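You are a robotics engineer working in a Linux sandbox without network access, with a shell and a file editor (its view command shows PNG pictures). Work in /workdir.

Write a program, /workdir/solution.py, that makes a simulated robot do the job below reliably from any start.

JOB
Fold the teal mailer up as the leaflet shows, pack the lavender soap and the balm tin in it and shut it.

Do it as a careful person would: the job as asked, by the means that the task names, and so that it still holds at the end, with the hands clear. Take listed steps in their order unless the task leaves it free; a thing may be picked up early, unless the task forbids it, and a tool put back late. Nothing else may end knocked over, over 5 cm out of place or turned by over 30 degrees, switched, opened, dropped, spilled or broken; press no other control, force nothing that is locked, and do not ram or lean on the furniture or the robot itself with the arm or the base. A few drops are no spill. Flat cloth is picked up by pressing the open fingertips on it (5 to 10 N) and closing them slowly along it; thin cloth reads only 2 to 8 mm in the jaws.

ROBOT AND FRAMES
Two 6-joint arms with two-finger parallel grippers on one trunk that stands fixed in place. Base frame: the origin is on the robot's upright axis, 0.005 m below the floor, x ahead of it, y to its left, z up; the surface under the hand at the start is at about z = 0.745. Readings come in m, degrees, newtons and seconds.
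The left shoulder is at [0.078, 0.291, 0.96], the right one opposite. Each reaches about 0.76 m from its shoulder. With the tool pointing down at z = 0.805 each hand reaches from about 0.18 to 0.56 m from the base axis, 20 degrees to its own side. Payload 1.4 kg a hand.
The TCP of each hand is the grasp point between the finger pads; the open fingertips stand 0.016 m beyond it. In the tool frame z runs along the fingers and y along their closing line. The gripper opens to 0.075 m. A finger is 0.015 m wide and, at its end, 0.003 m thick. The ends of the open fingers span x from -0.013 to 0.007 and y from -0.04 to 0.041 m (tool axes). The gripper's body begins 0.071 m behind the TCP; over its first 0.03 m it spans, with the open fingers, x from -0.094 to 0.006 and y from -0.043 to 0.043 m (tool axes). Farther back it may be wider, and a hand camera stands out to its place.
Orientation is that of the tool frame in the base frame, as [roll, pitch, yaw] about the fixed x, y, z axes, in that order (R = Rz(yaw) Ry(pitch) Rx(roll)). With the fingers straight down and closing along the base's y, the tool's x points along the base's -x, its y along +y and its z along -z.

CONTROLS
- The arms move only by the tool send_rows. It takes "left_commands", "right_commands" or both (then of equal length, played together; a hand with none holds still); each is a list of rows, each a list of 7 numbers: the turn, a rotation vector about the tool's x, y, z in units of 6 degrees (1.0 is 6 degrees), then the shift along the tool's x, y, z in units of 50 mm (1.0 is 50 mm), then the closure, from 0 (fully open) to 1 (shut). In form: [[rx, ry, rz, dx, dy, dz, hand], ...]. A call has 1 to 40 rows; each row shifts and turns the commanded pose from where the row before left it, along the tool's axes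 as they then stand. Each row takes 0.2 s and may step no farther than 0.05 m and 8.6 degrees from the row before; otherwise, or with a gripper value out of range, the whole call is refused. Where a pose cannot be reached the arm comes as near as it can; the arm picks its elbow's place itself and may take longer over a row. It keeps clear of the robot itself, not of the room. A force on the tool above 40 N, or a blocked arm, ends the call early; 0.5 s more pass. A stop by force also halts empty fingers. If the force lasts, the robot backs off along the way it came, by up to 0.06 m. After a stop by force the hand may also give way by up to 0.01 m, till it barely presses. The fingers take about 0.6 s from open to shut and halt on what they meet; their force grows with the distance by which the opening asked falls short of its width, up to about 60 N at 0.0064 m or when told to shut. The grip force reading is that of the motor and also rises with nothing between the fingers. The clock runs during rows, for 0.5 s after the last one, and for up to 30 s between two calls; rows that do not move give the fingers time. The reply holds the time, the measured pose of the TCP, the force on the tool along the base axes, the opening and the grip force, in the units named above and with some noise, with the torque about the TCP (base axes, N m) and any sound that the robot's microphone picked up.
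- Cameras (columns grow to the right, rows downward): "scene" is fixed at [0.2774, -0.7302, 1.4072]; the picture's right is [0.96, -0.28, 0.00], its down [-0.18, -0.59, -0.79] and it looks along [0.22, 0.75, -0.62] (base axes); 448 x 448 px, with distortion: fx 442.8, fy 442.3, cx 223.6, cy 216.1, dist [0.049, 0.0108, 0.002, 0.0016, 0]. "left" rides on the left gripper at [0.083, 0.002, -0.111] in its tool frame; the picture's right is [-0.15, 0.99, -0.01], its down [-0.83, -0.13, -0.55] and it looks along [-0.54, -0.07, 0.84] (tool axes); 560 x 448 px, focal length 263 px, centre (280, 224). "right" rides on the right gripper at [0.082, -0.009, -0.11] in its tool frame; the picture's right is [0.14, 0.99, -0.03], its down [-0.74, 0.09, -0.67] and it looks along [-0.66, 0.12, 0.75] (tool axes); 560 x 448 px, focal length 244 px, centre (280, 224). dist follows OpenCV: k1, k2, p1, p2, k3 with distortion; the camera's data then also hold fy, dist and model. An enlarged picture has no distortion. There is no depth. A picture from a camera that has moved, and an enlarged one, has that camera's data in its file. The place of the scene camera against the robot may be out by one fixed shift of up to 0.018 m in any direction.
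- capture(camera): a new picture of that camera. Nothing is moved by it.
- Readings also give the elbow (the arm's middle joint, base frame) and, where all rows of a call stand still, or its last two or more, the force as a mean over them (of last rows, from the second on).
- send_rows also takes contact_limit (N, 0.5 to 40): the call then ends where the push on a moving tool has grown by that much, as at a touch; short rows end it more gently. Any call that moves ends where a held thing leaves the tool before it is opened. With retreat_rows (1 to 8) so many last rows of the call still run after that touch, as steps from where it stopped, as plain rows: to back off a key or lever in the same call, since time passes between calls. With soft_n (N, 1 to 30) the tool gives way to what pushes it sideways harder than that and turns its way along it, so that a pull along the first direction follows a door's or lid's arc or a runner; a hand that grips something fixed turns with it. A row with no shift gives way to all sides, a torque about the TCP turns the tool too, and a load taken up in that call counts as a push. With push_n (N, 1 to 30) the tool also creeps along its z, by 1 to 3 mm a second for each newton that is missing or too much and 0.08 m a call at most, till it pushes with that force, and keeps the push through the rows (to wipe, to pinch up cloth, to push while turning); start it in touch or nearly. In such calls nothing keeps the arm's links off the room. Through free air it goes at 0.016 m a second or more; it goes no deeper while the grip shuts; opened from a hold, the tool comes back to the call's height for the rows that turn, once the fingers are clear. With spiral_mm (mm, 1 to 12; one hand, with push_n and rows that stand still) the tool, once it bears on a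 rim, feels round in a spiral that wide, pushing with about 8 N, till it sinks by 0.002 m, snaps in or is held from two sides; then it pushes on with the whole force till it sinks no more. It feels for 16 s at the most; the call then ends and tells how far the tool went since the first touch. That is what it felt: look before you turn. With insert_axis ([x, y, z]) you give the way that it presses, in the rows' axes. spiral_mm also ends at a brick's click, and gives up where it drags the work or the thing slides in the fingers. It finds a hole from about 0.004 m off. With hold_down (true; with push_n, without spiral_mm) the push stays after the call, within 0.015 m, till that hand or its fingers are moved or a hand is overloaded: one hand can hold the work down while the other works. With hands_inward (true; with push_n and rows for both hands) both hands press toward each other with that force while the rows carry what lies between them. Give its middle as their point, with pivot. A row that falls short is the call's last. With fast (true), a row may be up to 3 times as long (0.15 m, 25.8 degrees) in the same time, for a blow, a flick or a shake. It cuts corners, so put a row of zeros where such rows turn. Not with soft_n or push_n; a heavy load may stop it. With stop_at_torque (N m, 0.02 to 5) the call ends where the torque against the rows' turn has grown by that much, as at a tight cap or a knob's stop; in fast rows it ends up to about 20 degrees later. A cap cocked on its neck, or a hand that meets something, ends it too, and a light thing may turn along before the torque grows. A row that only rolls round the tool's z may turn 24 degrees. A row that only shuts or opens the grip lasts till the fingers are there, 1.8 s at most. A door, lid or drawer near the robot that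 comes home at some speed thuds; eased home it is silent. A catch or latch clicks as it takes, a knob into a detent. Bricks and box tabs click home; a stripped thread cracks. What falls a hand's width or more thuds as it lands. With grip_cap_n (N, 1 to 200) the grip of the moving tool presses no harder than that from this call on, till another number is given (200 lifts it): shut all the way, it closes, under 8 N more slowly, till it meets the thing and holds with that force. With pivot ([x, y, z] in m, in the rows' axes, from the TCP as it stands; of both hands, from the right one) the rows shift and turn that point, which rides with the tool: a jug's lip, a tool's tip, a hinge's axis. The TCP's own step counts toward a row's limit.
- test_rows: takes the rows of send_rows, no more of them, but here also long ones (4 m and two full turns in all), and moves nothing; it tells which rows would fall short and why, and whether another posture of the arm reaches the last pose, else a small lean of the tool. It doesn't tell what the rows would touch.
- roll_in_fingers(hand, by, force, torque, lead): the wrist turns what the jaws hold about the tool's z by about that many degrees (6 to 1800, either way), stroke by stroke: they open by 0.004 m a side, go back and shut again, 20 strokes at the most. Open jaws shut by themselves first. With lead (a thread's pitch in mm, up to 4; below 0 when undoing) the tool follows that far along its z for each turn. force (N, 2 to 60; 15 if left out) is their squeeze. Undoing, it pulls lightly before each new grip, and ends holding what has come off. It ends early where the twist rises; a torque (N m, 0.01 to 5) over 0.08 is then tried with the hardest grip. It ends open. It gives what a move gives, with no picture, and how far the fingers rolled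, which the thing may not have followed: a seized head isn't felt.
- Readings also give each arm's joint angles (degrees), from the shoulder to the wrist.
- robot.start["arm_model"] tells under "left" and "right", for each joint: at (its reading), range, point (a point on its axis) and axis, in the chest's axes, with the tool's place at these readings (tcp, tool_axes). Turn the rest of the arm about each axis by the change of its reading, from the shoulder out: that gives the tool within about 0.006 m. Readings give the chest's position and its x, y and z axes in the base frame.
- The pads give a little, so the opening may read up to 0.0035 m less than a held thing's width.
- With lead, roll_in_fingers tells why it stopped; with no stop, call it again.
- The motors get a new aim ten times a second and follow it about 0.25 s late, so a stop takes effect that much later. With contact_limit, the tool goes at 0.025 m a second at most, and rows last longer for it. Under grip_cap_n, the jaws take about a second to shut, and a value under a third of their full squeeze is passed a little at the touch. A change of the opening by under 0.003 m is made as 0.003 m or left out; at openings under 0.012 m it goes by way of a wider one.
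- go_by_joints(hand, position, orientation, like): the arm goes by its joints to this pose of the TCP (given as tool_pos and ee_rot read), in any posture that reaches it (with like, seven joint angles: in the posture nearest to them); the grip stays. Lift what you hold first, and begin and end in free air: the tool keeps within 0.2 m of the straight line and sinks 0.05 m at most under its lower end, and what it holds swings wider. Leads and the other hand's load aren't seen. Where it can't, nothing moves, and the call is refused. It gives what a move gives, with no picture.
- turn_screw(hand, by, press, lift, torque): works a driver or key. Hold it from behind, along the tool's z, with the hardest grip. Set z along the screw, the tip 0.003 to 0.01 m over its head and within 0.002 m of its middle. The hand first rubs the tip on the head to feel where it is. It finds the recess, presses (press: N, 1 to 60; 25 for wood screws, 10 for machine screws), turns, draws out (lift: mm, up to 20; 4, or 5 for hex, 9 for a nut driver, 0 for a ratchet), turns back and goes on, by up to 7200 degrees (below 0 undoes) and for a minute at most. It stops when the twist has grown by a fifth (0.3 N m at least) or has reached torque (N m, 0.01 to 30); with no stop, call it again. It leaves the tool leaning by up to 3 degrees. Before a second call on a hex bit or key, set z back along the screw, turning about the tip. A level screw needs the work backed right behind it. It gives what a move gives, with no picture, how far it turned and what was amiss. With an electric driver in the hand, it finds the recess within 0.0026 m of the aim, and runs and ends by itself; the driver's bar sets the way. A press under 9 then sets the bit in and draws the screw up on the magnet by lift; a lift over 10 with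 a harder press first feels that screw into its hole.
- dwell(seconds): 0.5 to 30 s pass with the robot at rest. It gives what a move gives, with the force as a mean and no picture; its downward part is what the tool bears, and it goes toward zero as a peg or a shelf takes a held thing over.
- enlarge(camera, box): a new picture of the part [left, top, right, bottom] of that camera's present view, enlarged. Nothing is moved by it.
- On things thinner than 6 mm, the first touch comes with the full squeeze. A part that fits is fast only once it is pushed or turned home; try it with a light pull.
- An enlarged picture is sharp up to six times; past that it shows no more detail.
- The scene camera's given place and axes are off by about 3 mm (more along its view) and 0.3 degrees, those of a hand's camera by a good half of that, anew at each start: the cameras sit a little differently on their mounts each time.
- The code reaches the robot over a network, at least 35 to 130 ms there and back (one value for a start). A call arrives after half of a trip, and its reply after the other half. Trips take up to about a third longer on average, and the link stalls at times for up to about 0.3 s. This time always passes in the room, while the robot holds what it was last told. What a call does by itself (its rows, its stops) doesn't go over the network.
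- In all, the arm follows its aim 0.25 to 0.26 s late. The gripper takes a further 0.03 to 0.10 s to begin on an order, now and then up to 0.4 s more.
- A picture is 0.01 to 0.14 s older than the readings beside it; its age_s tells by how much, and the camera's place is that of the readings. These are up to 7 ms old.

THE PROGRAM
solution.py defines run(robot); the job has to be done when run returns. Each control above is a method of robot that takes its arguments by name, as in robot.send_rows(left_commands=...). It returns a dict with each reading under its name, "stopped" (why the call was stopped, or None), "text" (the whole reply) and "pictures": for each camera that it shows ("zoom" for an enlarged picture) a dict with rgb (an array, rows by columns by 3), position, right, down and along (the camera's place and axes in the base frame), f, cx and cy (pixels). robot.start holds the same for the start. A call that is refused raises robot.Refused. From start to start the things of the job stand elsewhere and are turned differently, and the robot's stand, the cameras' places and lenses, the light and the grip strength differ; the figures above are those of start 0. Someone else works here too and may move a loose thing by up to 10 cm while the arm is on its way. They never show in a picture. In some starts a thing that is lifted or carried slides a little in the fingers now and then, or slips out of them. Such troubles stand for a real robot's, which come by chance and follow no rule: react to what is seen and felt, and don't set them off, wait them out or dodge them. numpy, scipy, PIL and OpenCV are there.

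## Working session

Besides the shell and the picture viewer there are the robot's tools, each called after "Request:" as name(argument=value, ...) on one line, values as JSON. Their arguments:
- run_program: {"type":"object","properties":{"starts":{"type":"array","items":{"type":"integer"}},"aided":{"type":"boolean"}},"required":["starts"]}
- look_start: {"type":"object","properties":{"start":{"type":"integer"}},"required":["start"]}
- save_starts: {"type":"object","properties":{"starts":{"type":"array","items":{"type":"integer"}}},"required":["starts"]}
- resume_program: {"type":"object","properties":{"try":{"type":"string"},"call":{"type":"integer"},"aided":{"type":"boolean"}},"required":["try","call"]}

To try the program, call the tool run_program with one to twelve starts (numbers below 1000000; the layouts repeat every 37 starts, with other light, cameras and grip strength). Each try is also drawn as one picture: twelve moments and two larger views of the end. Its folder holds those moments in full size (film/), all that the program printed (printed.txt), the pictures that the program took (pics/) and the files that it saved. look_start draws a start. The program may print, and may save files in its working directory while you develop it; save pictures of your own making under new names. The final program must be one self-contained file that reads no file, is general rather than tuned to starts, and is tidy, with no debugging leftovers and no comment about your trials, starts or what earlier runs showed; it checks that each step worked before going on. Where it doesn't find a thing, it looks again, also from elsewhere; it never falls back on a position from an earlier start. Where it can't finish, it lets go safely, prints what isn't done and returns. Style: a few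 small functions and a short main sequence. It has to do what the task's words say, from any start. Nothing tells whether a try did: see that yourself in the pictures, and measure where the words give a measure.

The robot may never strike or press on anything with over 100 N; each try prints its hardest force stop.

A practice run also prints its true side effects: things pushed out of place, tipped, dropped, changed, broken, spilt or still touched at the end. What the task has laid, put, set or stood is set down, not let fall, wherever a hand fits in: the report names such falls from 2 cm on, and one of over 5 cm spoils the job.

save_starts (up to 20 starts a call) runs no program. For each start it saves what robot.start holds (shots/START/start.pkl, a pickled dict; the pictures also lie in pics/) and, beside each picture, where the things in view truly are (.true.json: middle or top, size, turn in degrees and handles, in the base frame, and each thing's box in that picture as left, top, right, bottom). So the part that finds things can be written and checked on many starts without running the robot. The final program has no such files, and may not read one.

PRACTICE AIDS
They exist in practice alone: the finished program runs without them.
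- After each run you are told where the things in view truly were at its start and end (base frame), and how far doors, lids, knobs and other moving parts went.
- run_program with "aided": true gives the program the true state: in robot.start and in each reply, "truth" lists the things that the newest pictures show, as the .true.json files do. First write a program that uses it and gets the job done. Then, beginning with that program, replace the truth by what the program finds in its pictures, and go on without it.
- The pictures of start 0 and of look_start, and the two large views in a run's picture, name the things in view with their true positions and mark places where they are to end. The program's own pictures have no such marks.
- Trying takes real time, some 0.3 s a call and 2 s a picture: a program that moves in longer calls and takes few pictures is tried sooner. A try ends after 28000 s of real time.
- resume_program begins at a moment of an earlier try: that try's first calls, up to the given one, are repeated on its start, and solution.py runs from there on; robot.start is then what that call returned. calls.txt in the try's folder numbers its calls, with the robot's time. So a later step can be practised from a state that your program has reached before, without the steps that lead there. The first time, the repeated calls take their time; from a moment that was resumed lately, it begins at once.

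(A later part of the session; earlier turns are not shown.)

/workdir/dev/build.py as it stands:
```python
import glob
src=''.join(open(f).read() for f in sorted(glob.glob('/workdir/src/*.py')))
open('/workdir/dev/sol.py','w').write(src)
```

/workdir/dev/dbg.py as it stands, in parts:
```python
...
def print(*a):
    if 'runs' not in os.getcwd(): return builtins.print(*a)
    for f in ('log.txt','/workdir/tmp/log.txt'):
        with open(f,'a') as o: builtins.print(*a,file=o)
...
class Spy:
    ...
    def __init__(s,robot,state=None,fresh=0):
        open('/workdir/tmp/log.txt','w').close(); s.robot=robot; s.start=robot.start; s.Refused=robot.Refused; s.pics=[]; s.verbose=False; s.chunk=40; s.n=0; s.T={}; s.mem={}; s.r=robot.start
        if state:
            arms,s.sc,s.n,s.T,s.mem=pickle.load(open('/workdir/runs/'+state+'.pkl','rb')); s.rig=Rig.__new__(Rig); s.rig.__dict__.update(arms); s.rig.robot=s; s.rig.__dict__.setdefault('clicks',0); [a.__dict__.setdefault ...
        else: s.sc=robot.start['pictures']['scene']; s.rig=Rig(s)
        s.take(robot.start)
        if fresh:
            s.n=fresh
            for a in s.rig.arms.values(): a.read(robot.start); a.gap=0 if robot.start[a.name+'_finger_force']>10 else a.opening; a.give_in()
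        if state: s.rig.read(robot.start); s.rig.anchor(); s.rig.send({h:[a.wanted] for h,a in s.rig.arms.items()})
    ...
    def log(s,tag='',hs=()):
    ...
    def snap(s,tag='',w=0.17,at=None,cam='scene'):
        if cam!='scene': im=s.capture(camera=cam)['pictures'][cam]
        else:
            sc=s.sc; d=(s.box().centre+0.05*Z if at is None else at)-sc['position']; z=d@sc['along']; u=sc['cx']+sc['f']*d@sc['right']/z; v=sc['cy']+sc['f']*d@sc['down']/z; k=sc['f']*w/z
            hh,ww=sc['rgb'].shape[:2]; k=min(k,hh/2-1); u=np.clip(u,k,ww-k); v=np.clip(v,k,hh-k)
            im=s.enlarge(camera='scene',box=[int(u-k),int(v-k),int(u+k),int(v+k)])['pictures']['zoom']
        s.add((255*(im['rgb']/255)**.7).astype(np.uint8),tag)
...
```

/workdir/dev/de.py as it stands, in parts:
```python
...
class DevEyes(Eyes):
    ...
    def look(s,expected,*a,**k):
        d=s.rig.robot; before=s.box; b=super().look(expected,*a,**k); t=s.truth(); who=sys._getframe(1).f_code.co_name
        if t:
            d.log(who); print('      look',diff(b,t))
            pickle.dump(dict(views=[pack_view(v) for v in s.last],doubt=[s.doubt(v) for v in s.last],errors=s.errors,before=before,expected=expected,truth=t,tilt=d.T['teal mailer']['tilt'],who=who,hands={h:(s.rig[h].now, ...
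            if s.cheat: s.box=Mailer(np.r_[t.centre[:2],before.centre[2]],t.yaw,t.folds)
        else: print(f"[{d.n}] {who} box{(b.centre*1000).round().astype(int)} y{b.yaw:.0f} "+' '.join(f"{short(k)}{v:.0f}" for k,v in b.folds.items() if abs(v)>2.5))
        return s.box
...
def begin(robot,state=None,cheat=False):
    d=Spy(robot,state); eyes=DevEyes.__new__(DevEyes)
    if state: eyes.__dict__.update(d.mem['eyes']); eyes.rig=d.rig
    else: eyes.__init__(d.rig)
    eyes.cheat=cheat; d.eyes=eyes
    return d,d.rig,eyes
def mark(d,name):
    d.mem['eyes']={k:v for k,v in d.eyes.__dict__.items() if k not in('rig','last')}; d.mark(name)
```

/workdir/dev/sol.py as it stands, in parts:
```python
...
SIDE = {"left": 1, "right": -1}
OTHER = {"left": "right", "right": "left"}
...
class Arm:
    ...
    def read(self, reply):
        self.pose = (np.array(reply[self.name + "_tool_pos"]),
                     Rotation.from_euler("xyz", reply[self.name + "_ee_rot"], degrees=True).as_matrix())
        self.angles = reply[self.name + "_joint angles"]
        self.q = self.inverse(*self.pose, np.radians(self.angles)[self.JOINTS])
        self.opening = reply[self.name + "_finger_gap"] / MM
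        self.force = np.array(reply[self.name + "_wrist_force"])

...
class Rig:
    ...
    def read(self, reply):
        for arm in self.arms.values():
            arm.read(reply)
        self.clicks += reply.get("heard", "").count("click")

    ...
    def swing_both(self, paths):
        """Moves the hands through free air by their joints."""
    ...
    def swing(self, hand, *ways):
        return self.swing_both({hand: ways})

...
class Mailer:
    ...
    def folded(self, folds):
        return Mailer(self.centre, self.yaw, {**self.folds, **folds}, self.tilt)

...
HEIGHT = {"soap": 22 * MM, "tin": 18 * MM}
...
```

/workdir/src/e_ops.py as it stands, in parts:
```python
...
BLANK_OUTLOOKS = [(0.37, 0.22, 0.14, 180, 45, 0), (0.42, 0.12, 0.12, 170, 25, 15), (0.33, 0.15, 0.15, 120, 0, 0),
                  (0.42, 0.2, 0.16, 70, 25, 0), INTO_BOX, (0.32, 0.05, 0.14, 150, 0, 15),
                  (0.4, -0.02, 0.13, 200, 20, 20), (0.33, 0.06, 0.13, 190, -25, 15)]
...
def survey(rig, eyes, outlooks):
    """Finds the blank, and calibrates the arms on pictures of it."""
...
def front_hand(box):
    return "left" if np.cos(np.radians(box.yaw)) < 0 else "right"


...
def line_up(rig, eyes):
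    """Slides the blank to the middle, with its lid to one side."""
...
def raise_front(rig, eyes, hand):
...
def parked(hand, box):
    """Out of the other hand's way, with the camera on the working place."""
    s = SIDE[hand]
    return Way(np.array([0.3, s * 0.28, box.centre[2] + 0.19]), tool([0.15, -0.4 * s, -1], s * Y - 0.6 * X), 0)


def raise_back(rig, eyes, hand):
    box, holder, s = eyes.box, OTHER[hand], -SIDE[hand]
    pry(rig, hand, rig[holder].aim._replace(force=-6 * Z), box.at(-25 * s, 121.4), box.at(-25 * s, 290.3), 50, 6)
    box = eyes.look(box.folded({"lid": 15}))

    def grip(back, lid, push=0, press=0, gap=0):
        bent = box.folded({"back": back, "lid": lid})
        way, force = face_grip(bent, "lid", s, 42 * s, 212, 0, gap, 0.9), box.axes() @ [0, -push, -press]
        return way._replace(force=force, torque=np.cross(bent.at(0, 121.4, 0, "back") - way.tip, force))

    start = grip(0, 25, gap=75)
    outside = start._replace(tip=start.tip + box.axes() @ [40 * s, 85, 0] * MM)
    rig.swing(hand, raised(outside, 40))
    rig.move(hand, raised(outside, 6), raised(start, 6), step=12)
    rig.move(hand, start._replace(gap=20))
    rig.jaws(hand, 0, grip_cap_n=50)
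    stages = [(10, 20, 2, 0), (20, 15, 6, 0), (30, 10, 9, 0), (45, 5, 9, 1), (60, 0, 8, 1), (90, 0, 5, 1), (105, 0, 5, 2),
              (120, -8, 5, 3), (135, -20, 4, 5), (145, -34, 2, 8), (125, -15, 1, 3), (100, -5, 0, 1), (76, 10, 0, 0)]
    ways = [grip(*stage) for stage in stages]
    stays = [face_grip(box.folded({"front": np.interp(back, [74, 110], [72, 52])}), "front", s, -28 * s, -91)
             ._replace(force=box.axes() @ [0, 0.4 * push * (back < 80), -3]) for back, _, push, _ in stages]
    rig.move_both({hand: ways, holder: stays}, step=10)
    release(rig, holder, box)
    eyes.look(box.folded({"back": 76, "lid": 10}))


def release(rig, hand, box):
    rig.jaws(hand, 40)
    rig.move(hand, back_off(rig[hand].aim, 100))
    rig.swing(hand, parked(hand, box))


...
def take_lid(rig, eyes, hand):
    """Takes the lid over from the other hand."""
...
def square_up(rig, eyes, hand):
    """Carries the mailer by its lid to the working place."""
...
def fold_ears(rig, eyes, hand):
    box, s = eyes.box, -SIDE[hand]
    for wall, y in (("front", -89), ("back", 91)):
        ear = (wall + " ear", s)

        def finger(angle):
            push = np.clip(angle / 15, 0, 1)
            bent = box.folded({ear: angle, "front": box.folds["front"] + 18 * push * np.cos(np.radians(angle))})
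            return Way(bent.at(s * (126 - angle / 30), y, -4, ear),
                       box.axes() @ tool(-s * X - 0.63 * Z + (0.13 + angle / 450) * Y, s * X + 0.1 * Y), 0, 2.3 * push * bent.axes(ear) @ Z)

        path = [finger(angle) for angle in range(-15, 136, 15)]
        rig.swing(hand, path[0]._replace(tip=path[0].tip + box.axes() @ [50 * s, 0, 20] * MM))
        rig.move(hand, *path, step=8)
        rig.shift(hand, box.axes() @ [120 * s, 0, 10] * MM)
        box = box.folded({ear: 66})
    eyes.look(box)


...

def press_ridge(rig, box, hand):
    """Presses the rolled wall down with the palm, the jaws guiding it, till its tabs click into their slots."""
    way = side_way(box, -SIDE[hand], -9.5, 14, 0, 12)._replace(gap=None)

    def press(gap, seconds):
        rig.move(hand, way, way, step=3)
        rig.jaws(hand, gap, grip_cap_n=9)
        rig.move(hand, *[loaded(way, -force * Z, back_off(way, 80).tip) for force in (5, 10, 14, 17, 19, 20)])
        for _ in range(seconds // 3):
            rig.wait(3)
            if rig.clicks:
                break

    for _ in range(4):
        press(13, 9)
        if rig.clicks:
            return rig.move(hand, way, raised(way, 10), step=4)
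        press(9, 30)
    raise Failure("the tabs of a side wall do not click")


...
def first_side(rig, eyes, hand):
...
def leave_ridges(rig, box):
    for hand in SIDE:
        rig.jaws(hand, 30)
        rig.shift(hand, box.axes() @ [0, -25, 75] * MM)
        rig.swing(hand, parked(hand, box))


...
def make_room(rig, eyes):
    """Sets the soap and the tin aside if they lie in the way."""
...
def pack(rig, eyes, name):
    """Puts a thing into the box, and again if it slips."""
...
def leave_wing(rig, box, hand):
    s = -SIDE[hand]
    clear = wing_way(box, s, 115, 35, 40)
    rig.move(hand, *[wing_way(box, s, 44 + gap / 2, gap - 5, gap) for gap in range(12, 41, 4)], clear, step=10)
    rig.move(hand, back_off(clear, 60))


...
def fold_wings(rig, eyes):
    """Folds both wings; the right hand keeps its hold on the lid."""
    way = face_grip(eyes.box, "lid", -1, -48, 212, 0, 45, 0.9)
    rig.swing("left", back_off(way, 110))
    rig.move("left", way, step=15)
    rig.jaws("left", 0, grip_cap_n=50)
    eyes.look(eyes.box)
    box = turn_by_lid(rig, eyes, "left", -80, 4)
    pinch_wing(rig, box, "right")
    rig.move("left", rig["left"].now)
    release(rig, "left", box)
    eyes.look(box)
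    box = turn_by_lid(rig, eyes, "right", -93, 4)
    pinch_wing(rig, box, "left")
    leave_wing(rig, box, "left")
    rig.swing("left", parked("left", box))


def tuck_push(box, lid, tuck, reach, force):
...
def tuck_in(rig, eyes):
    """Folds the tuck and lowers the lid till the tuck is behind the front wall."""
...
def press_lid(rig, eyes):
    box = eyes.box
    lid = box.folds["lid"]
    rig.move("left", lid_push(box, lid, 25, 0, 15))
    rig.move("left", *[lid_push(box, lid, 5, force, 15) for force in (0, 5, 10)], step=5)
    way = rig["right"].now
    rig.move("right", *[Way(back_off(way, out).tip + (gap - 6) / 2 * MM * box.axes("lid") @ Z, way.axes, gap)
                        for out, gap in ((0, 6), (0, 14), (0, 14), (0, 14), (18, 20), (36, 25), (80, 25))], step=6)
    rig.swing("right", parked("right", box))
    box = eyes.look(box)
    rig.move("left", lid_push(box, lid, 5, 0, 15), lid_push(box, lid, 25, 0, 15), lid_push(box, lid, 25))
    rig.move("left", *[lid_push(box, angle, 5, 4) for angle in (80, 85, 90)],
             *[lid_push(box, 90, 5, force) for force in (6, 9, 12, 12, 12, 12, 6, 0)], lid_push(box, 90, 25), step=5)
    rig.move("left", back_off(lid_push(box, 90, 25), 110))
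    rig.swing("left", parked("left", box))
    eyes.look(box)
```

Request:
resume_program(try="080_start0", call=108, aided=true)

```text
start 0: the program ran to its end; ended at 198 s after 63 calls; force stops 0; side effects: none; picture: runs/081_start0/film.png
truly, at the start (base frame, m): teal mailer middle [0.424, 0.087, 0.747], turned 111.0 degrees; lavender soap middle [0.304, -0.266, 0.756], turned 176.0 degrees; teal mailer inside top [0.421, 0.086, 0.748], turned 111.0 degrees; balm tin middle [0.436, 0.391, 0.754], turned -72.0 degrees; teal mailer right back ear middle [0.304, 0.159, 0.747], turned to 0.0 degrees (shut 90.0, open 0.0); teal mailer right lid wing middle [0.224, 0.119, 0.747], turned to 0.0 degrees (shut 90.0, open 0.0); teal mailer right outer wall middle [0.382, 0.201, 0.747], turned to -0.0 degrees (shut 90.0, open 0.0); teal mailer right wall top middle [0.369, 0.234, 0.747], turned to 0.0 degrees (shut 90.0, open 0.0); teal mailer back wall middle [0.341, 0.056, 0.747], turned to -0.0 degrees (shut 90.0, open 0.0); teal mailer left lid wing middle [0.295, -0.07, 0.747], turned to 0.0 degrees (shut 90.0, open 0.0); teal mailer right inner wall middle [0.357, 0.267, 0.747], turned to 0.0 degrees (shut 90.0, open 0.0); teal mailer lid middle [0.259, 0.025, 0.747], turned to -0.0 degrees (shut 90.0, open 0.0); teal mailer tuck flap middle [0.181, -0.005, 0.747], turned to -0.0 degrees (shut 90.0, open 0.0); teal mailer left back ear middle [0.381, -0.047, 0.747], turned to 0.0 degrees (shut 90.0, open 0.0); teal mailer right front ear middle [0.468, 0.221, 0.747], turned to -0.0 degrees (shut 90.0, open 0.0); teal mailer front wall middle [0.507, 0.119, 0.747], turned to 0.0 degrees (shut 90.0, open 0.0)
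truly, at the end (base frame, m): teal mailer middle [0.394, 0.085, 0.747], turned 164.0 degrees; lavender soap middle [0.478, -0.374, 0.756], turned -180.0 degrees; teal mailer inside top [0.393, 0.082, 0.748], turned 164.0 degrees; balm tin middle [0.436, 0.391, 0.754], turned -72.0 degrees; teal mailer right front ear middle [0.313, 0.2, 0.747], turned to 0.0 degrees (shut 90.0, open 0.0); teal mailer tuck flap middle [0.322, -0.164, 0.747], turned to -0.0 degrees (shut 90.0, open 0.0); teal mailer right wall top middle [0.243, 0.129, 0.747], turned to -0.0 degrees (shut 90.0, open 0.0); teal mailer right outer wall middle [0.278, 0.119, 0.747], turned to -0.0 degrees (shut 90.0, open 0.0); teal mailer right inner wall middle [0.21, 0.139, 0.747], turned to -0.0 degrees (shut 90.0, open 0.0); teal mailer front wall middle [0.419, 0.171, 0.747], turned to 0.0 degrees (shut 90.0, open 0.0); teal mailer lid middle [0.345, -0.084, 0.747], turned to 0.0 degrees (shut 90.0, open 0.0); teal mailer left lid wing middle [0.442, -0.112, 0.747], turned to 0.0 degrees (shut 90.0, open 0.0); teal mailer right lid wing middle [0.248, -0.056, 0.747], turned to 0.1 degrees (shut 90.0, open 0.0); teal mailer right back ear middle [0.264, 0.032, 0.747], turned to 0.0 degrees (shut 90.0, open 0.0); teal mailer left front ear middle [0.524, 0.139, 0.747], turned to 0.0 degrees (shut 90.0, open 0.0); teal mailer back wall middle [0.369, 0.0, 0.747], turned to -0.0 degrees (shut 90.0, open 0.0)
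truly, parts that move: teal mailer right back ear turns from 90 (shut) to 0 (open) degrees: 0 at the start, 0 to 0 on the way, 0 at the end; teal mailer right lid wing turns from 90 (shut) to 0 (open) degrees: 0 at the start, 0 to 0.1 on the way, 0.1 at the end; teal mailer right outer wall turns from 90 (shut) to 0 (open) degrees: -0 at the start, -0 to -0 on the way, -0 at the end; teal mailer right wall top turns from 90 (shut) to 0 (open) degrees: 0 at the start, 0 to 0 on the way, -0 at the end; teal mailer back wall turns from 90 (shut) to 0 (open) degrees: -0 at the start, -0 to -0 on the way, -0 at the end; teal mailer left lid wing turns from 90 (shut) to 0 (open) degrees: 0 at the start, 0 to 0 on the way, 0 at the end; teal mailer right inner wall turns from 90 (shut) to 0 (open) degrees: 0 at the start, 0 to 0 on the way, -0 at the end; teal mailer lid turns from 90 (shut) to 0 (open) degrees: -0 at the start, -0 to -0 on the way, 0 at the end
```

```bash
cd /workdir && cat tmp/log.txt; grep -h -A2 "^left \[" runs/019_start0/log.txt | head
```

```text
left [391.  133.5 742.6] 10:7.9/1.0 6:5.1/0.7 4:2.1/1.8 2:0.9/1.3 0:0.7/3.4 -2:0.6/4.6 -4:0.5/5.2 -8:0.2/8.0 -12:-0.0/9.9 -20:-0.4/15.6
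left [469.1  46.9 742.6] 10:7.2/0.9 6:3.3/0.7 4:2.7/1.4 2:2.6/1.8 0:2.4/4.6 -2:2.2/5.1 -4:1.9/5.6 -8:1.6/8.2 -12:1.4/10.0 -20:1.1/16.2
right [332.6 -57.8 742.6] 10:7.2/0.6 6:4.3/1.0 4:2.4/1.0 2:2.2/1.8 0:2.1/2.8 -2:1.9/4.5 -4:1.7/5.8 -8:1.5/7.9 -12:1.3/11.9 -20:0.9/17.0
right [469.1  46.9 742.6] 10:5.7/0.2 6:4.8/3.1 4:4.5/1.8 2:4.4/3.4 0:4.4/4.6 -2:4.2/4.3 -4:4.2/5.3 -8:4.1/6.2 -12:3.8/7.8 -20:3.6/5.4
left [-0.62, -0.85, 0.12, -0.92, -1.96, -1.4, -0.07, 0.06, 0.06, 0.47, 0.12, 0.18, 0.03, 0.75, -0.11, 0.03, -0.04, 2.11, 2.34, -2.44]
right [-1.49, -0.07, -0.33, 1.29, -1.69, 4.21, -0.05, 0.06, 0.05, 0.64, 0.06, 0.14, -0.18, 0.84, 0.02, 0.1, 0.08, 0.51, -1.7, 0.56]
box [-0.3  0.1 -0.1 -0.6] res [2.6 3.  2.3 2.3 4.4 3.5 4.1 1.7 3.9 4.  3.4 3.9 4.6 2.7 4.3 2.3]
```

View /workdir/tmp/sheet0.png

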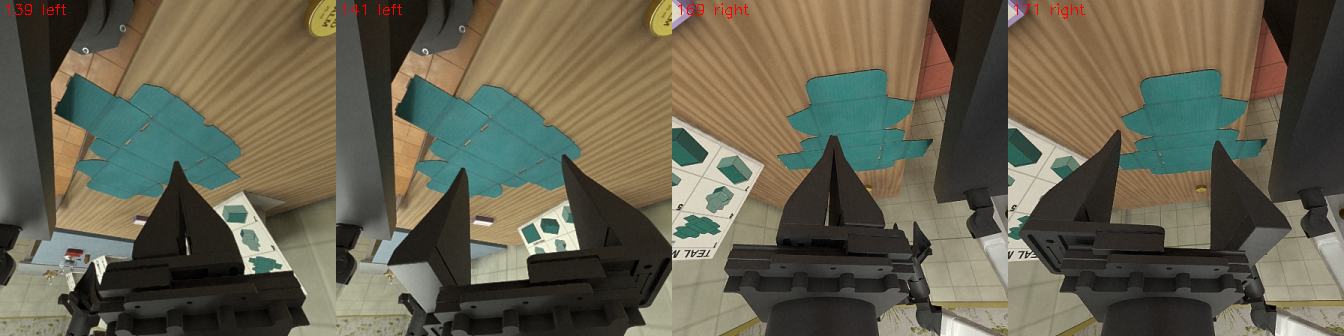

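```bash
cd /workdir && python3 - <<'E'
p='src/e_ops.py'; s=open(p).read()
s=s.replace('''    release(rig, holder, box)
    eyes.look(box)


def second_side''','''    release(rig, holder, box)
    eyes.look(latched(box, s))


def latched(box, s):
    return box.folded({"front": 89, "back": 89, **{(name, s): 90 for name in ("front ear", "back ear", "outer", "top", "inner")}})


def second_side''')
s=s.replace('''    press_ridge(rig, box, hand)
    eyes.look(box)
''','''    press_ridge(rig, box, hand)
    leave_ridges(rig, box)
    eyes.look(latched(box, s))
''')
s=s.replace('''    release(rig, "left", box)
    eyes.look(box)
''','''    release(rig, "left", box)
    eyes.look(box.folded({("wing", 1): 172}))
''')
s=s.replace('''    leave_wing(rig, box, "left")
    rig.swing("left", parked("left", box))
''','''    leave_wing(rig, box, "left")
    rig.swing("left", parked("left", box))
    eyes.look(box.folded({("wing", -1): 95}))
''')
s=s.replace('''    rig.swing("right", parked("right", box))
    box = eyes.look(box)
''','''    rig.swing("right", parked("right", box))
    box = eyes.look(box.folded({("wing", 1): 102}))
''')
s=s.replace('''    rig.swing("left", parked("left", box))
    eyes.look(box)
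''','''    rig.swing("left", parked("left", box))
    eyes.look(box.folded({"lid": 90, "tuck": 90}))
''')
open(p,'w').write(s)
E
python3 dev/build.py
cat >> dev/de.py <<'E'
def steps(rig,eyes):
    S=sol; m=rig.robot.mem
    def first():
        rig.swing_both({h:[parked(h,eyes.box)] for h in SIDE}); S.survey(rig,eyes,BLANK_OUTLOOKS[::2]); S.make_room(rig,eyes); S.line_up(rig,eyes); S.survey(rig,eyes,BLANK_OUTLOOKS)
    def front(): m['h']=front_hand(eyes.box); S.raise_front(rig,eyes,m['h'])
    def back(): S.raise_back(rig,eyes,OTHER[m['h']])
    def ears():
        h=m['h']; S.square_up(rig,eyes,OTHER[h]); S.fold_ears(rig,eyes,h); rig.swing(h,parked(h,eyes.box)); S.take_lid(rig,eyes,h); S.square_up(rig,eyes,h); S.fold_ears(rig,eyes,OTHER[h])
    return dict(a=first,b=front,c=back,d=ears,e=lambda:S.first_side(rig,eyes,OTHER[m['h']]),f=lambda:S.second_side(rig,eyes,m['h']),
        g=lambda:[S.pack(rig,eyes,n) for n in HEIGHT],h=lambda:S.fold_wings(rig,eyes),i=lambda:S.tuck_in(rig,eyes),j=lambda:S.press_lid(rig,eyes))
def chain(robot,state=None,upto='z',cheat=False,pre=None):
    import traceback
    d,rig,eyes=begin(robot,state,cheat)
    if pre: pre(d)
    try:
        for k,f in steps(rig,eyes).items():
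            if (state[-1] if state else '')<k<=upto: f(); mark(d,k); d.snap(k,at=eyes.box.centre+.05*Z,w=.25 if k<'e' else .17)
    except Exception as e:
        print('EXC',repr(e),[f'{f.name}:{f.lineno}' for f in traceback.extract_tb(e.__traceback__)[1:]]); d.log('exc',list(SIDE)); d.snap('exc',at=eyes.box.centre+.05*Z,w=.25)
    return d
E
cat > solution.py <<'E'
import sys; sys.path.insert(0,'/workdir/dev')
from de import *
def run(robot):
    chain(robot,'080_start0/a',cheat=True)
E
```

```text
(no output)
```

Request:
resume_program(try="080_start0", call=108, aided=true)

```text
start 0: the program ran to its end; ended at 582 s after 205 calls; force stops 0; side effects: gift is still touched; gift lid is still touched; gift flap is still touched; gift right back ear is still touched; gift right side is still touched; picture: runs/082_start0/film.png
truly, at the start (base frame, m): teal mailer middle [0.424, 0.087, 0.747], turned 111.0 degrees; lavender soap middle [0.304, -0.266, 0.756], turned 176.0 degrees; teal mailer inside top [0.421, 0.086, 0.748], turned 111.0 degrees; balm tin middle [0.436, 0.391, 0.754], turned -72.0 degrees; teal mailer right back ear middle [0.304, 0.159, 0.747], turned to 0.0 degrees (shut 90.0, open 0.0); teal mailer right lid wing middle [0.224, 0.119, 0.747], turned to 0.0 degrees (shut 90.0, open 0.0); teal mailer right outer wall middle [0.382, 0.201, 0.747], turned to -0.0 degrees (shut 90.0, open 0.0); teal mailer right wall top middle [0.369, 0.234, 0.747], turned to 0.0 degrees (shut 90.0, open 0.0); teal mailer back wall middle [0.341, 0.056, 0.747], turned to -0.0 degrees (shut 90.0, open 0.0); teal mailer left lid wing middle [0.295, -0.07, 0.747], turned to 0.0 degrees (shut 90.0, open 0.0); teal mailer right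 inner wall middle [0.357, 0.267, 0.747], turned to 0.0 degrees (shut 90.0, open 0.0); teal mailer lid middle [0.259, 0.025, 0.747], turned to -0.0 degrees (shut 90.0, open 0.0); teal mailer tuck flap middle [0.181, -0.005, 0.747], turned to -0.0 degrees (shut 90.0, open 0.0); teal mailer left back ear middle [0.381, -0.047, 0.747], turned to 0.0 degrees (shut 90.0, open 0.0); teal mailer right front ear middle [0.468, 0.221, 0.747], turned to -0.0 degrees (shut 90.0, open 0.0); teal mailer front wall middle [0.507, 0.119, 0.747], turned to 0.0 degrees (shut 90.0, open 0.0)
truly, at the end (base frame, m): teal mailer middle [0.369, 0.011, 0.747], turned -86.0 degrees; lavender soap middle [0.478, -0.374, 0.756], turned -180.0 degrees; teal mailer inside top [0.373, 0.012, 0.748], turned -86.0 degrees; balm tin middle [0.436, 0.391, 0.754], turned -72.0 degrees; teal mailer right back ear middle [0.406, -0.072, 0.778], turned to 87.9 degrees (shut 90.0, open 0.0); teal mailer right outer wall middle [0.377, -0.109, 0.749], turned to 2.8 degrees (shut 90.0, open 0.0); teal mailer left lid wing middle [0.424, 0.116, 0.867], turned to 0.2 degrees (shut 90.0, open 0.0); teal mailer right wall top middle [0.379, -0.145, 0.752], turned to 29.0 degrees (shut 90.0, open 0.0); teal mailer tuck flap middle [0.438, 0.016, 0.95], turned to -0.2 degrees (shut 90.0, open 0.0); teal mailer lid middle [0.43, 0.015, 0.867], turned to -6.0 degrees (shut 90.0, open 0.0); teal mailer right front ear middle [0.308, -0.102, 0.776], turned to 15.1 degrees (shut 90.0, open 0.0); teal mailer back wall middle [0.425, 0.015, 0.78], turned to 90.5 degrees (shut 90.0, open 0.0); teal mailer right inner wall middle [0.381, -0.175, 0.77], turned to -0.9 degrees (shut 90.0, open 0.0); teal mailer right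 lid wing middle [0.437, -0.086, 0.867], turned to 0.0 degrees (shut 90.0, open 0.0); teal mailer front wall middle [0.295, 0.007, 0.774], turned to 56.4 degrees (shut 90.0, open 0.0); teal mailer left back ear middle [0.396, 0.106, 0.778], turned to 71.2 degrees (shut 90.0, open 0.0)
truly, parts that move: teal mailer right back ear turns from 90 (shut) to 0 (open) degrees: 0 at the start, -1.4 to 132.4 on the way, 87.9 at the end; teal mailer right lid wing turns from 90 (shut) to 0 (open) degrees: 0 at the start, 0 to 0.1 on the way, 0 at the end; teal mailer right outer wall turns from 90 (shut) to 0 (open) degrees: -0 at the start, -0 to 5.5 on the way, 2.8 at the end; teal mailer right wall top turns from 90 (shut) to 0 (open) degrees: 0 at the start, -0.1 to 29.5 on the way, 29 at the end; teal mailer back wall turns from 90 (shut) to 0 (open) degrees: -0 at the start, -1 to 108.3 on the way, 90.5 at the end; teal mailer left lid wing turns from 90 (shut) to 0 (open) degrees: 0 at the start, 0 to 0.3 on the way, 0.2 at the end; teal mailer right inner wall turns from 90 (shut) to 0 (open) degrees: 0 at the start, -1.1 to 2.6 on the way, -0.9 at the end; teal mailer lid turns from 90 (shut) to 0 (open) degrees: -0 at the start, -6.6 to 48.1 on the way, -6 at the end
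```

```bash
cd /workdir && cat tmp/log.txt | sed -E '/look/!s/ (fe|be|o|t|i)[+-][0-9]+//g'
```

```text
[120] raise_front box[373 78 747] y164 t0 
      look d[ 0.4 2.2 -0. ] dy0.0 
[132] raise_front box[373 77 747] y164 t0 F18
      look d[ 1.4 -0.1 -0. ] dy0.2 
[145] raise_front box[368 44 747] y-168 t0 F71
      look d[0.3 0.2 0. ] dy-0.1 
MARK 082_start0/b call 145
[158] raise_back box[368 45 747] y-167 t0 F72 L16
      look d[0.2 2.6 0. ] dy0.1 
[170] raise_back box[370 46 748] y-168 t1 F71 B80 L5
      look d[-1.2 0.6 -1. ] dy-0.2 
MARK 082_start0/c call 170
[175] square_up box[380 1 749] y-90 t1 F71 B81 L5
      look d[-0.8 1.1 -2. ] dy-0.2 T4/-0
[179] square_up box[378 2 747] y-90 t0 F71 B81 L6
      look d[ 0.3 -0.4 0. ] dy0.1 T4/-0
[188] fold_ears box[378 3 747] y-90 t0 F56 B80 L7
      look d[ 0.6 -1.9 0. ] dy0.0 fe-67/75 be-68/71
[200] square_up box[380 2 747] y-89 t0 F56 B79 L8
      look d[ 1.1 -0. 0. ] dy-0.1 
[204] square_up box[380 2 747] y-89 t0 F56 B79 L8
      look d[-0.1 0.4 0. ] dy-0.2 
[213] fold_ears box[383 3 747] y-88 t0 F73 B79 L10
      look d[ 4.6 -0.7 0. ] dy-0.2 F61/73 B81/79 L6/10 fe+56/16 be+59/66
MARK 082_start0/d call 213
[228] first_side box[372 11 749] y-88 t1 F73 B77 L5
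      look d[ 2.7 0.4 -2. ] dy-0.7 F78/73 B81/77 L0/5 fe+19/16
EXC Failure('the tabs of a side wall do not click') ['<lambda>:58', 'first_side:1040', 'press_ridge:1005']
[312] exc box[369 11 747] y-86 t0 l[-57 64 142] e[-3 -5 -1] f[0 2 9] g2.0 r[85 16 -1] e[-2 -9 -10] f[0 -1 15] g10.4 F56 B90 L-6
```

View /workdir/tmp/sheet0.png

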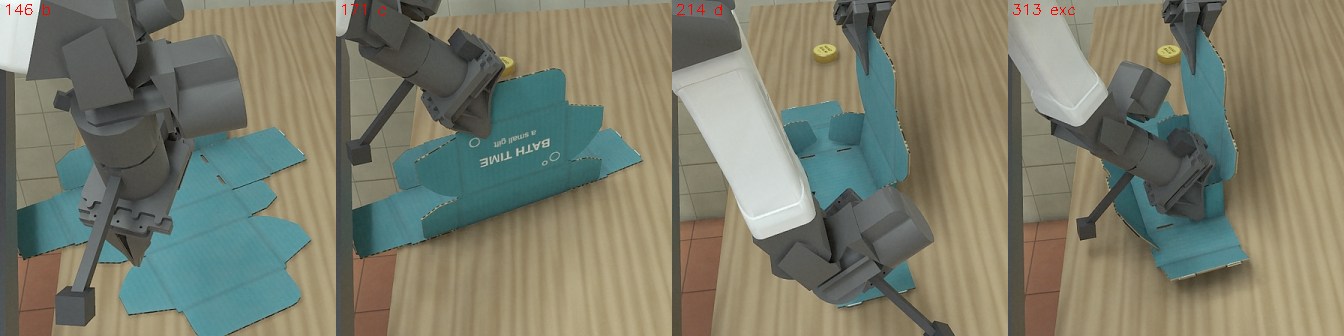

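```bash
cd /workdir && python3 - <<'E'
p='src/e_ops.py'; s=open(p).read()
s=s.replace('''            bent = box.folded({ear: angle, "front": box.folds["front"] + 18 * push * np.cos(np.radians(angle))})
''','''            front = np.interp(angle, [0, 15, 45, 135], [box.folds["front"], 88, 84, 58])
            bent = box.folded({ear: angle, "front": front})
''')
s=s.replace('''        box = box.folded({ear: 66})
    eyes.look(box)
''','''        box = box.folded({ear: 68})
    rig.swing(hand, parked(hand, box))
    eyes.look(box.folded({"front": 58}))
''')
open(p,'w').write(s)
p='dev/dbg.py'; s=open(p).read()
s=s.replace("for f in ('log.txt','/workdir/tmp/log.txt'):","for f in ('log.txt',):").replace("open('/workdir/tmp/log.txt','w').close(); ","")
open(p,'w').write(s)
E
cat > dev/lg <<'E'
#!/bin/bash
# lg N : logs of the last N runs, compact
for d in $(ls -d /workdir/runs/* | sort -V | tail -${1:-1}); do echo "=== $(basename $d)"; sed -E '/^ +look/!s/ (o|t|i|fe|be)[+-](8[7-9]|9[0-3])\b//g; s/array//g; s/\. / /g' $d/log.txt | grep -Ev "^ +(scene|left|right) ${2:+|$2}" | perl -0pe 's/\n +look/ |/g; s/\nMARK \S+\/(\w+) call (\d+)/  <$1 $2>/g'; done
E
chmod +x dev/lg; python3 dev/build.py
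cat > solution.py <<'E'
import sys; sys.path.insert(0,'/workdir/dev')
from de import *
def run(robot):
    chain(robot,cheat=True)
E
```

```text
(no output)
```

Request:
run_program(starts=[0,4,9], aided=true)

```text
start 0: the program ran to its end; ended at 606 s after 332 calls; force stops 0; side effects: gift lid is still touched; gift flap is still touched; gift right side is still touched; gift right inner is still touched; gift right roll is still touched; picture: runs/083_start0/film.png
truly, at the start (base frame, m): teal mailer middle [0.424, 0.087, 0.747], turned 111.0 degrees; lavender soap middle [0.304, -0.266, 0.756], turned 176.0 degrees; teal mailer inside top [0.421, 0.086, 0.748], turned 111.0 degrees; balm tin middle [0.436, 0.391, 0.754], turned -72.0 degrees; teal mailer right back ear middle [0.304, 0.159, 0.747], turned to 0.0 degrees (shut 90.0, open 0.0); teal mailer right lid wing middle [0.224, 0.119, 0.747], turned to 0.0 degrees (shut 90.0, open 0.0); teal mailer right outer wall middle [0.382, 0.201, 0.747], turned to -0.0 degrees (shut 90.0, open 0.0); teal mailer right wall top middle [0.369, 0.234, 0.747], turned to 0.0 degrees (shut 90.0, open 0.0); teal mailer back wall middle [0.341, 0.056, 0.747], turned to -0.0 degrees (shut 90.0, open 0.0); teal mailer left lid wing middle [0.295, -0.07, 0.747], turned to 0.0 degrees (shut 90.0, open 0.0); teal mailer right inner wall middle [0.357, 0.267, 0.747], turned to 0.0 degrees (shut 90.0, open 0.0); teal mailer lid middle [0.259, 0.025, 0.747], turned to -0.0 degrees (shut 90.0, open 0.0); teal mailer tuck flap middle [0.181, -0.005, 0.747], turned to -0.0 degrees (shut 90.0, open 0.0); teal mailer left back ear middle [0.381, -0.047, 0.747], turned to 0.0 degrees (shut 90.0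, open 0.0); teal mailer right front ear middle [0.468, 0.221, 0.747], turned to -0.0 degrees (shut 90.0, open 0.0); teal mailer front wall middle [0.507, 0.119, 0.747], turned to 0.0 degrees (shut 90.0, open 0.0)
truly, at the end (base frame, m): teal mailer middle [0.365, 0.018, 0.747], turned -88.0 degrees; lavender soap middle [0.477, -0.376, 0.756], turned -180.0 degrees; teal mailer inside top [0.369, 0.018, 0.748], turned -88.0 degrees; balm tin middle [0.436, 0.391, 0.754], turned -72.0 degrees; teal mailer right back ear middle [0.4, -0.066, 0.779], turned to 89.8 degrees (shut 90.0, open 0.0); teal mailer right outer wall middle [0.367, -0.07, 0.78], turned to 90.3 degrees (shut 90.0, open 0.0); teal mailer right inner wall middle [0.367, -0.063, 0.782], turned to 109.6 degrees (shut 90.0, open 0.0); teal mailer right wall top middle [0.367, -0.066, 0.813], turned to 68.9 degrees (shut 90.0, open 0.0); teal mailer left lid wing middle [0.427, 0.121, 0.867], turned to 0.2 degrees (shut 90.0, open 0.0); teal mailer right front ear middle [0.331, -0.067, 0.781], turned to 90.4 degrees (shut 90.0, open 0.0); teal mailer tuck flap middle [0.438, 0.02, 0.95], turned to -0.2 degrees (shut 90.0, open 0.0); teal mailer lid middle [0.43, 0.02, 0.867], turned to -2.0 degrees (shut 90.0, open 0.0); teal mailer back wall middle [0.423, 0.02, 0.78], turned to 86.7 degrees (shut 90.0, open 0.0); teal mailer right lid wing middle [0.433, -0.081, 0.867], turned to 0.0 degrees (shut 90.0, open 0.0); teal mailer front wall middle [0.304, 0.017, 0.779], turned to 82.4 degrees (shut 90.0, open 0.0); teal mailer left back ear middle [0.397, 0.114, 0.779], turned to 67.6 degrees (shut 90.0, open 0.0)
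truly, parts that move: teal mailer right back ear turns from 90 (shut) to 0 (open) degrees: 0 at the start, -1.3 to 144.1 on the way, 89.8 at the end; teal mailer right lid wing turns from 90 (shut) to 0 (open) degrees: 0 at the start, 0 to 0.1 on the way, 0 at the end; teal mailer right outer wall turns from 90 (shut) to 0 (open) degrees: -0 at the start, -0 to 94.1 on the way, 90.3 at the end; teal mailer right wall top turns from 90 (shut) to 0 (open) degrees: 0 at the start, -0.2 to 69.9 on the way, 68.9 at the end; teal mailer back wall turns from 90 (shut) to 0 (open) degrees: -0 at the start, -1.2 to 108.8 on the way, 86.7 at the end; teal mailer left lid wing turns from 90 (shut) to 0 (open) degrees: 0 at the start, 0 to 0.2 on the way, 0.2 at the end; teal mailer right inner wall turns from 90 (shut) to 0 (open) degrees: 0 at the start, -0.1 to 124 on the way, 109.6 at the end; teal mailer lid turns from 90 (shut) to 0 (open) degrees: -0 at the start, -7 to 46.8 on the way, -2 at the end

start 4: the program ran to its end; ended at 585 s after 321 calls; force stops 0; side effects: gift lid is still touched; gift flap is still touched; gift left side is still touched; gift left inner is still touched; picture: runs/083_start4/film.png
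truly, at the start (base frame, m): teal mailer middle [0.373, -0.005, 0.741], turned 58.0 degrees; lavender soap middle [0.335, -0.278, 0.75], turned 53.0 degrees; teal mailer inside top [0.369, -0.003, 0.742], turned 58.0 degrees; balm tin middle [0.356, 0.276, 0.749], turned -57.0 degrees; teal mailer right back ear middle [0.357, 0.134, 0.741], turned to 0.0 degrees (shut 90.0, open 0.0); teal mailer left front ear middle [0.388, -0.145, 0.741], turned to -0.0 degrees (shut 90.0, open 0.0); teal mailer left wall top middle [0.289, -0.138, 0.741], turned to 0.0 degrees (shut 90.0, open 0.0); teal mailer left inner wall middle [0.27, -0.168, 0.741], turned to 0.0 degrees (shut 90.0, open 0.0); teal mailer left outer wall middle [0.308, -0.108, 0.741], turned to -0.0 degrees (shut 90.0, open 0.0); teal mailer right lid wing middle [0.277, 0.174, 0.741], turned to 0.0 degrees (shut 90.0, open 0.0); teal mailer right outer wall middle [0.437, 0.097, 0.741], turned to -0.0 degrees (shut 90.0, open 0.0); teal mailer right wall top middle [0.456, 0.127, 0.741], turned to 0.0 degrees (shut 90.0, open 0.0); teal mailer right inner wall middle [0.475, 0.157, 0.741], turned to 0.0 degrees (shut 90.0, open 0.0); teal mailer back wall middle [0.297, 0.042, 0.741], turned to -0.0 degrees (shut 90.0, open 0.0); teal mailer lid middle [0.223, 0.089, 0.741], turned to -0.0 degrees (shut 90.0, open 0.0); teal mailer front wall middle [0.448, -0.053, 0.741], turned to 0.0 degrees (shut 90.0, open 0.0)
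truly, at the end (base frame, m): teal mailer middle [0.364, -0.013, 0.741], turned -92.0 degrees; lavender soap middle [0.462, -0.372, 0.75], turned 0.0 degrees; teal mailer inside top [0.368, -0.013, 0.742], turned -92.0 degrees; balm tin middle [0.464, 0.38, 0.749], turned -58.0 degrees; teal mailer left back ear middle [0.397, 0.072, 0.771], turned to 89.5 degrees (shut 90.0, open 0.0); teal mailer left inner wall middle [0.366, 0.052, 0.787], turned to 109.7 degrees (shut 90.0, open 0.0); teal mailer left outer wall middle [0.366, 0.076, 0.773], turned to 89.3 degrees (shut 90.0, open 0.0); teal mailer left wall top middle [0.366, 0.075, 0.809], turned to 29.9 degrees (shut 90.0, open 0.0); teal mailer right lid wing middle [0.42, -0.115, 0.861], turned to 0.3 degrees (shut 90.0, open 0.0); teal mailer left front ear middle [0.321, 0.074, 0.779], turned to 89.2 degrees (shut 90.0, open 0.0); teal mailer back wall middle [0.419, -0.014, 0.773], turned to 91.5 degrees (shut 90.0, open 0.0); teal mailer tuck flap middle [0.43, -0.015, 0.944], turned to -0.2 degrees (shut 90.0, open 0.0); teal mailer lid middle [0.423, -0.014, 0.86], turned to -6.0 degrees (shut 90.0, open 0.0); teal mailer left lid wing middle [0.426, 0.087, 0.861], turned to 0.0 degrees (shut 90.0, open 0.0); teal mailer front wall middle [0.295, -0.011, 0.77], turned to 67.6 degrees (shut 90.0, open 0.0); teal mailer right back ear middle [0.393, -0.107, 0.771], turned to 69.2 degrees (shut 90.0, open 0.0)
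truly, parts that move: teal mailer right back ear turns from 90 (shut) to 0 (open) degrees: 0 at the start, -1.3 to 138.2 on the way, 69.2 at the end; teal mailer left front ear turns from 90 (shut) to 0 (open) degrees: -0 at the start, -1.2 to 144.5 on the way, 89.2 at the end; teal mailer left wall top turns from 90 (shut) to 0 (open) degrees: 0 at the start, -0.1 to 55 on the way, 29.9 at the end; teal mailer left inner wall turns from 90 (shut) to 0 (open) degrees: 0 at the start, 0 to 124.9 on the way, 109.7 at the end; teal mailer left outer wall turns from 90 (shut) to 0 (open) degrees: -0 at the start, -0 to 94.1 on the way, 89.3 at the end; teal mailer right lid wing turns from 90 (shut) to 0 (open) degrees: 0 at the start, 0 to 0.3 on the way, 0.3 at the end; teal mailer right outer wall turns from 90 (shut) to 0 (open) degrees: -0 at the start, -0 to 0.8 on the way, 0.6 at the end; teal mailer right wall top turns from 90 (shut) to 0 (open) degrees: 0 at the start, 0 to 0 on the way, -0 at the end

start 9: the program ran to its end; ended at 764 s after 425 calls; force stops 0; side effects: gift right front ear is still touched; gift right back ear is still touched; gift left side is still touched; gift left inner is still touched; picture: runs/083_start9/film.png
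truly, at the start (base frame, m): teal mailer middle [0.485, 0.068, 0.751], turned -70.0 degrees; lavender soap middle [0.592, -0.214, 0.761], turned -162.0 degrees; teal mailer inside top [0.489, 0.07, 0.752], turned -70.0 degrees; balm tin middle [0.588, 0.316, 0.758], turned 156.0 degrees; teal mailer left inner wall middle [0.418, 0.248, 0.751], turned to 0.0 degrees (shut 90.0, open 0.0); teal mailer left wall top middle [0.431, 0.215, 0.751], turned to 0.0 degrees (shut 90.0, open 0.0)
truly, at the end (base frame, m): teal mailer middle [0.369, -0.003, 0.751], turned -92.0 degrees; lavender soap middle [0.457, -0.374, 0.761], turned 180.0 degrees; balm tin middle [0.463, 0.376, 0.758], turned 154.0 degrees; teal mailer left back ear middle [0.404, 0.081, 0.783], turned to 89.8 degrees (shut 90.0, open 0.0); teal mailer left outer wall middle [0.372, 0.085, 0.783], turned to 90.2 degrees (shut 90.0, open 0.0); teal mailer left inner wall middle [0.372, 0.078, 0.785], turned to 101.9 degrees (shut 90.0, open 0.0); teal mailer right back ear middle [0.4, -0.088, 0.783], turned to 93.6 degrees (shut 90.0, open 0.0); teal mailer left wall top middle [0.372, 0.081, 0.816], turned to 78.4 degrees (shut 90.0, open 0.0); teal mailer right front ear middle [0.336, -0.087, 0.781], turned to 90.0 degrees (shut 90.0, open 0.0); teal mailer left front ear middle [0.341, 0.082, 0.781], turned to 89.8 degrees (shut 90.0, open 0.0); teal mailer right outer wall middle [0.366, -0.124, 0.752], turned to 2.1 degrees (shut 90.0, open 0.0); teal mailer right wall top middle [0.365, -0.16, 0.755], turned to 30.3 degrees (shut 90.0, open 0.0); teal mailer back wall middle [0.427, -0.005, 0.783], turned to 88.0 degrees (shut 90.0, open 0.0); teal mailer left lid wing middle [0.436, 0.096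, 0.871], turned to 0.0 degrees (shut 90.0, open 0.0); teal mailer right inner wall middle [0.364, -0.19, 0.773], turned to -0.9 degrees (shut 90.0, open 0.0); teal mailer front wall middle [0.314, -0.002, 0.783], turned to 91.2 degrees (shut 90.0, open 0.0)
truly, parts that move: teal mailer left inner wall turns from 90 (shut) to 0 (open) degrees: 0 at the start, 0 to 125 on the way, 101.9 at the end; teal mailer left wall top turns from 90 (shut) to 0 (open) degrees: 0 at the start, 0 to 81.4 on the way, 78.4 at the end; teal mailer left front ear turns from 90 (shut) to 0 (open) degrees: -0 at the start, -1.2 to 151.1 on the way, 89.8 at the end; teal mailer left outer wall turns from 90 (shut) to 0 (open) degrees: -0 at the start, -1.1 to 94.4 on the way, 90.2 at the end; teal mailer left back ear turns from 90 (shut) to 0 (open) degrees: 0 at the start, -1.3 to 142.5 on the way, 89.8 at the end; teal mailer right front ear turns from 90 (shut) to 0 (open) degrees: -0 at the start, -1.2 to 146.3 on the way, 90 at the end; teal mailer front wall turns from 90 (shut) to 0 (open) degrees: 0 at the start, 0 to 91.2 on the way, 91.2 at the end; teal mailer right inner wall turns from 90 (shut) to 0 (open) degrees: 0 at the start, -0.9 to 3.7 on the way, -0.9 at the end
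```

```bash
cd /workdir; dev/lg 3
```

```text
=== 083_start0
=== 083_start4
=== 083_start9dev/lg: line 3: perl: command not found
dev/lg: line 3: perl: command not found
dev/lg: line 3: perl: command not found
```

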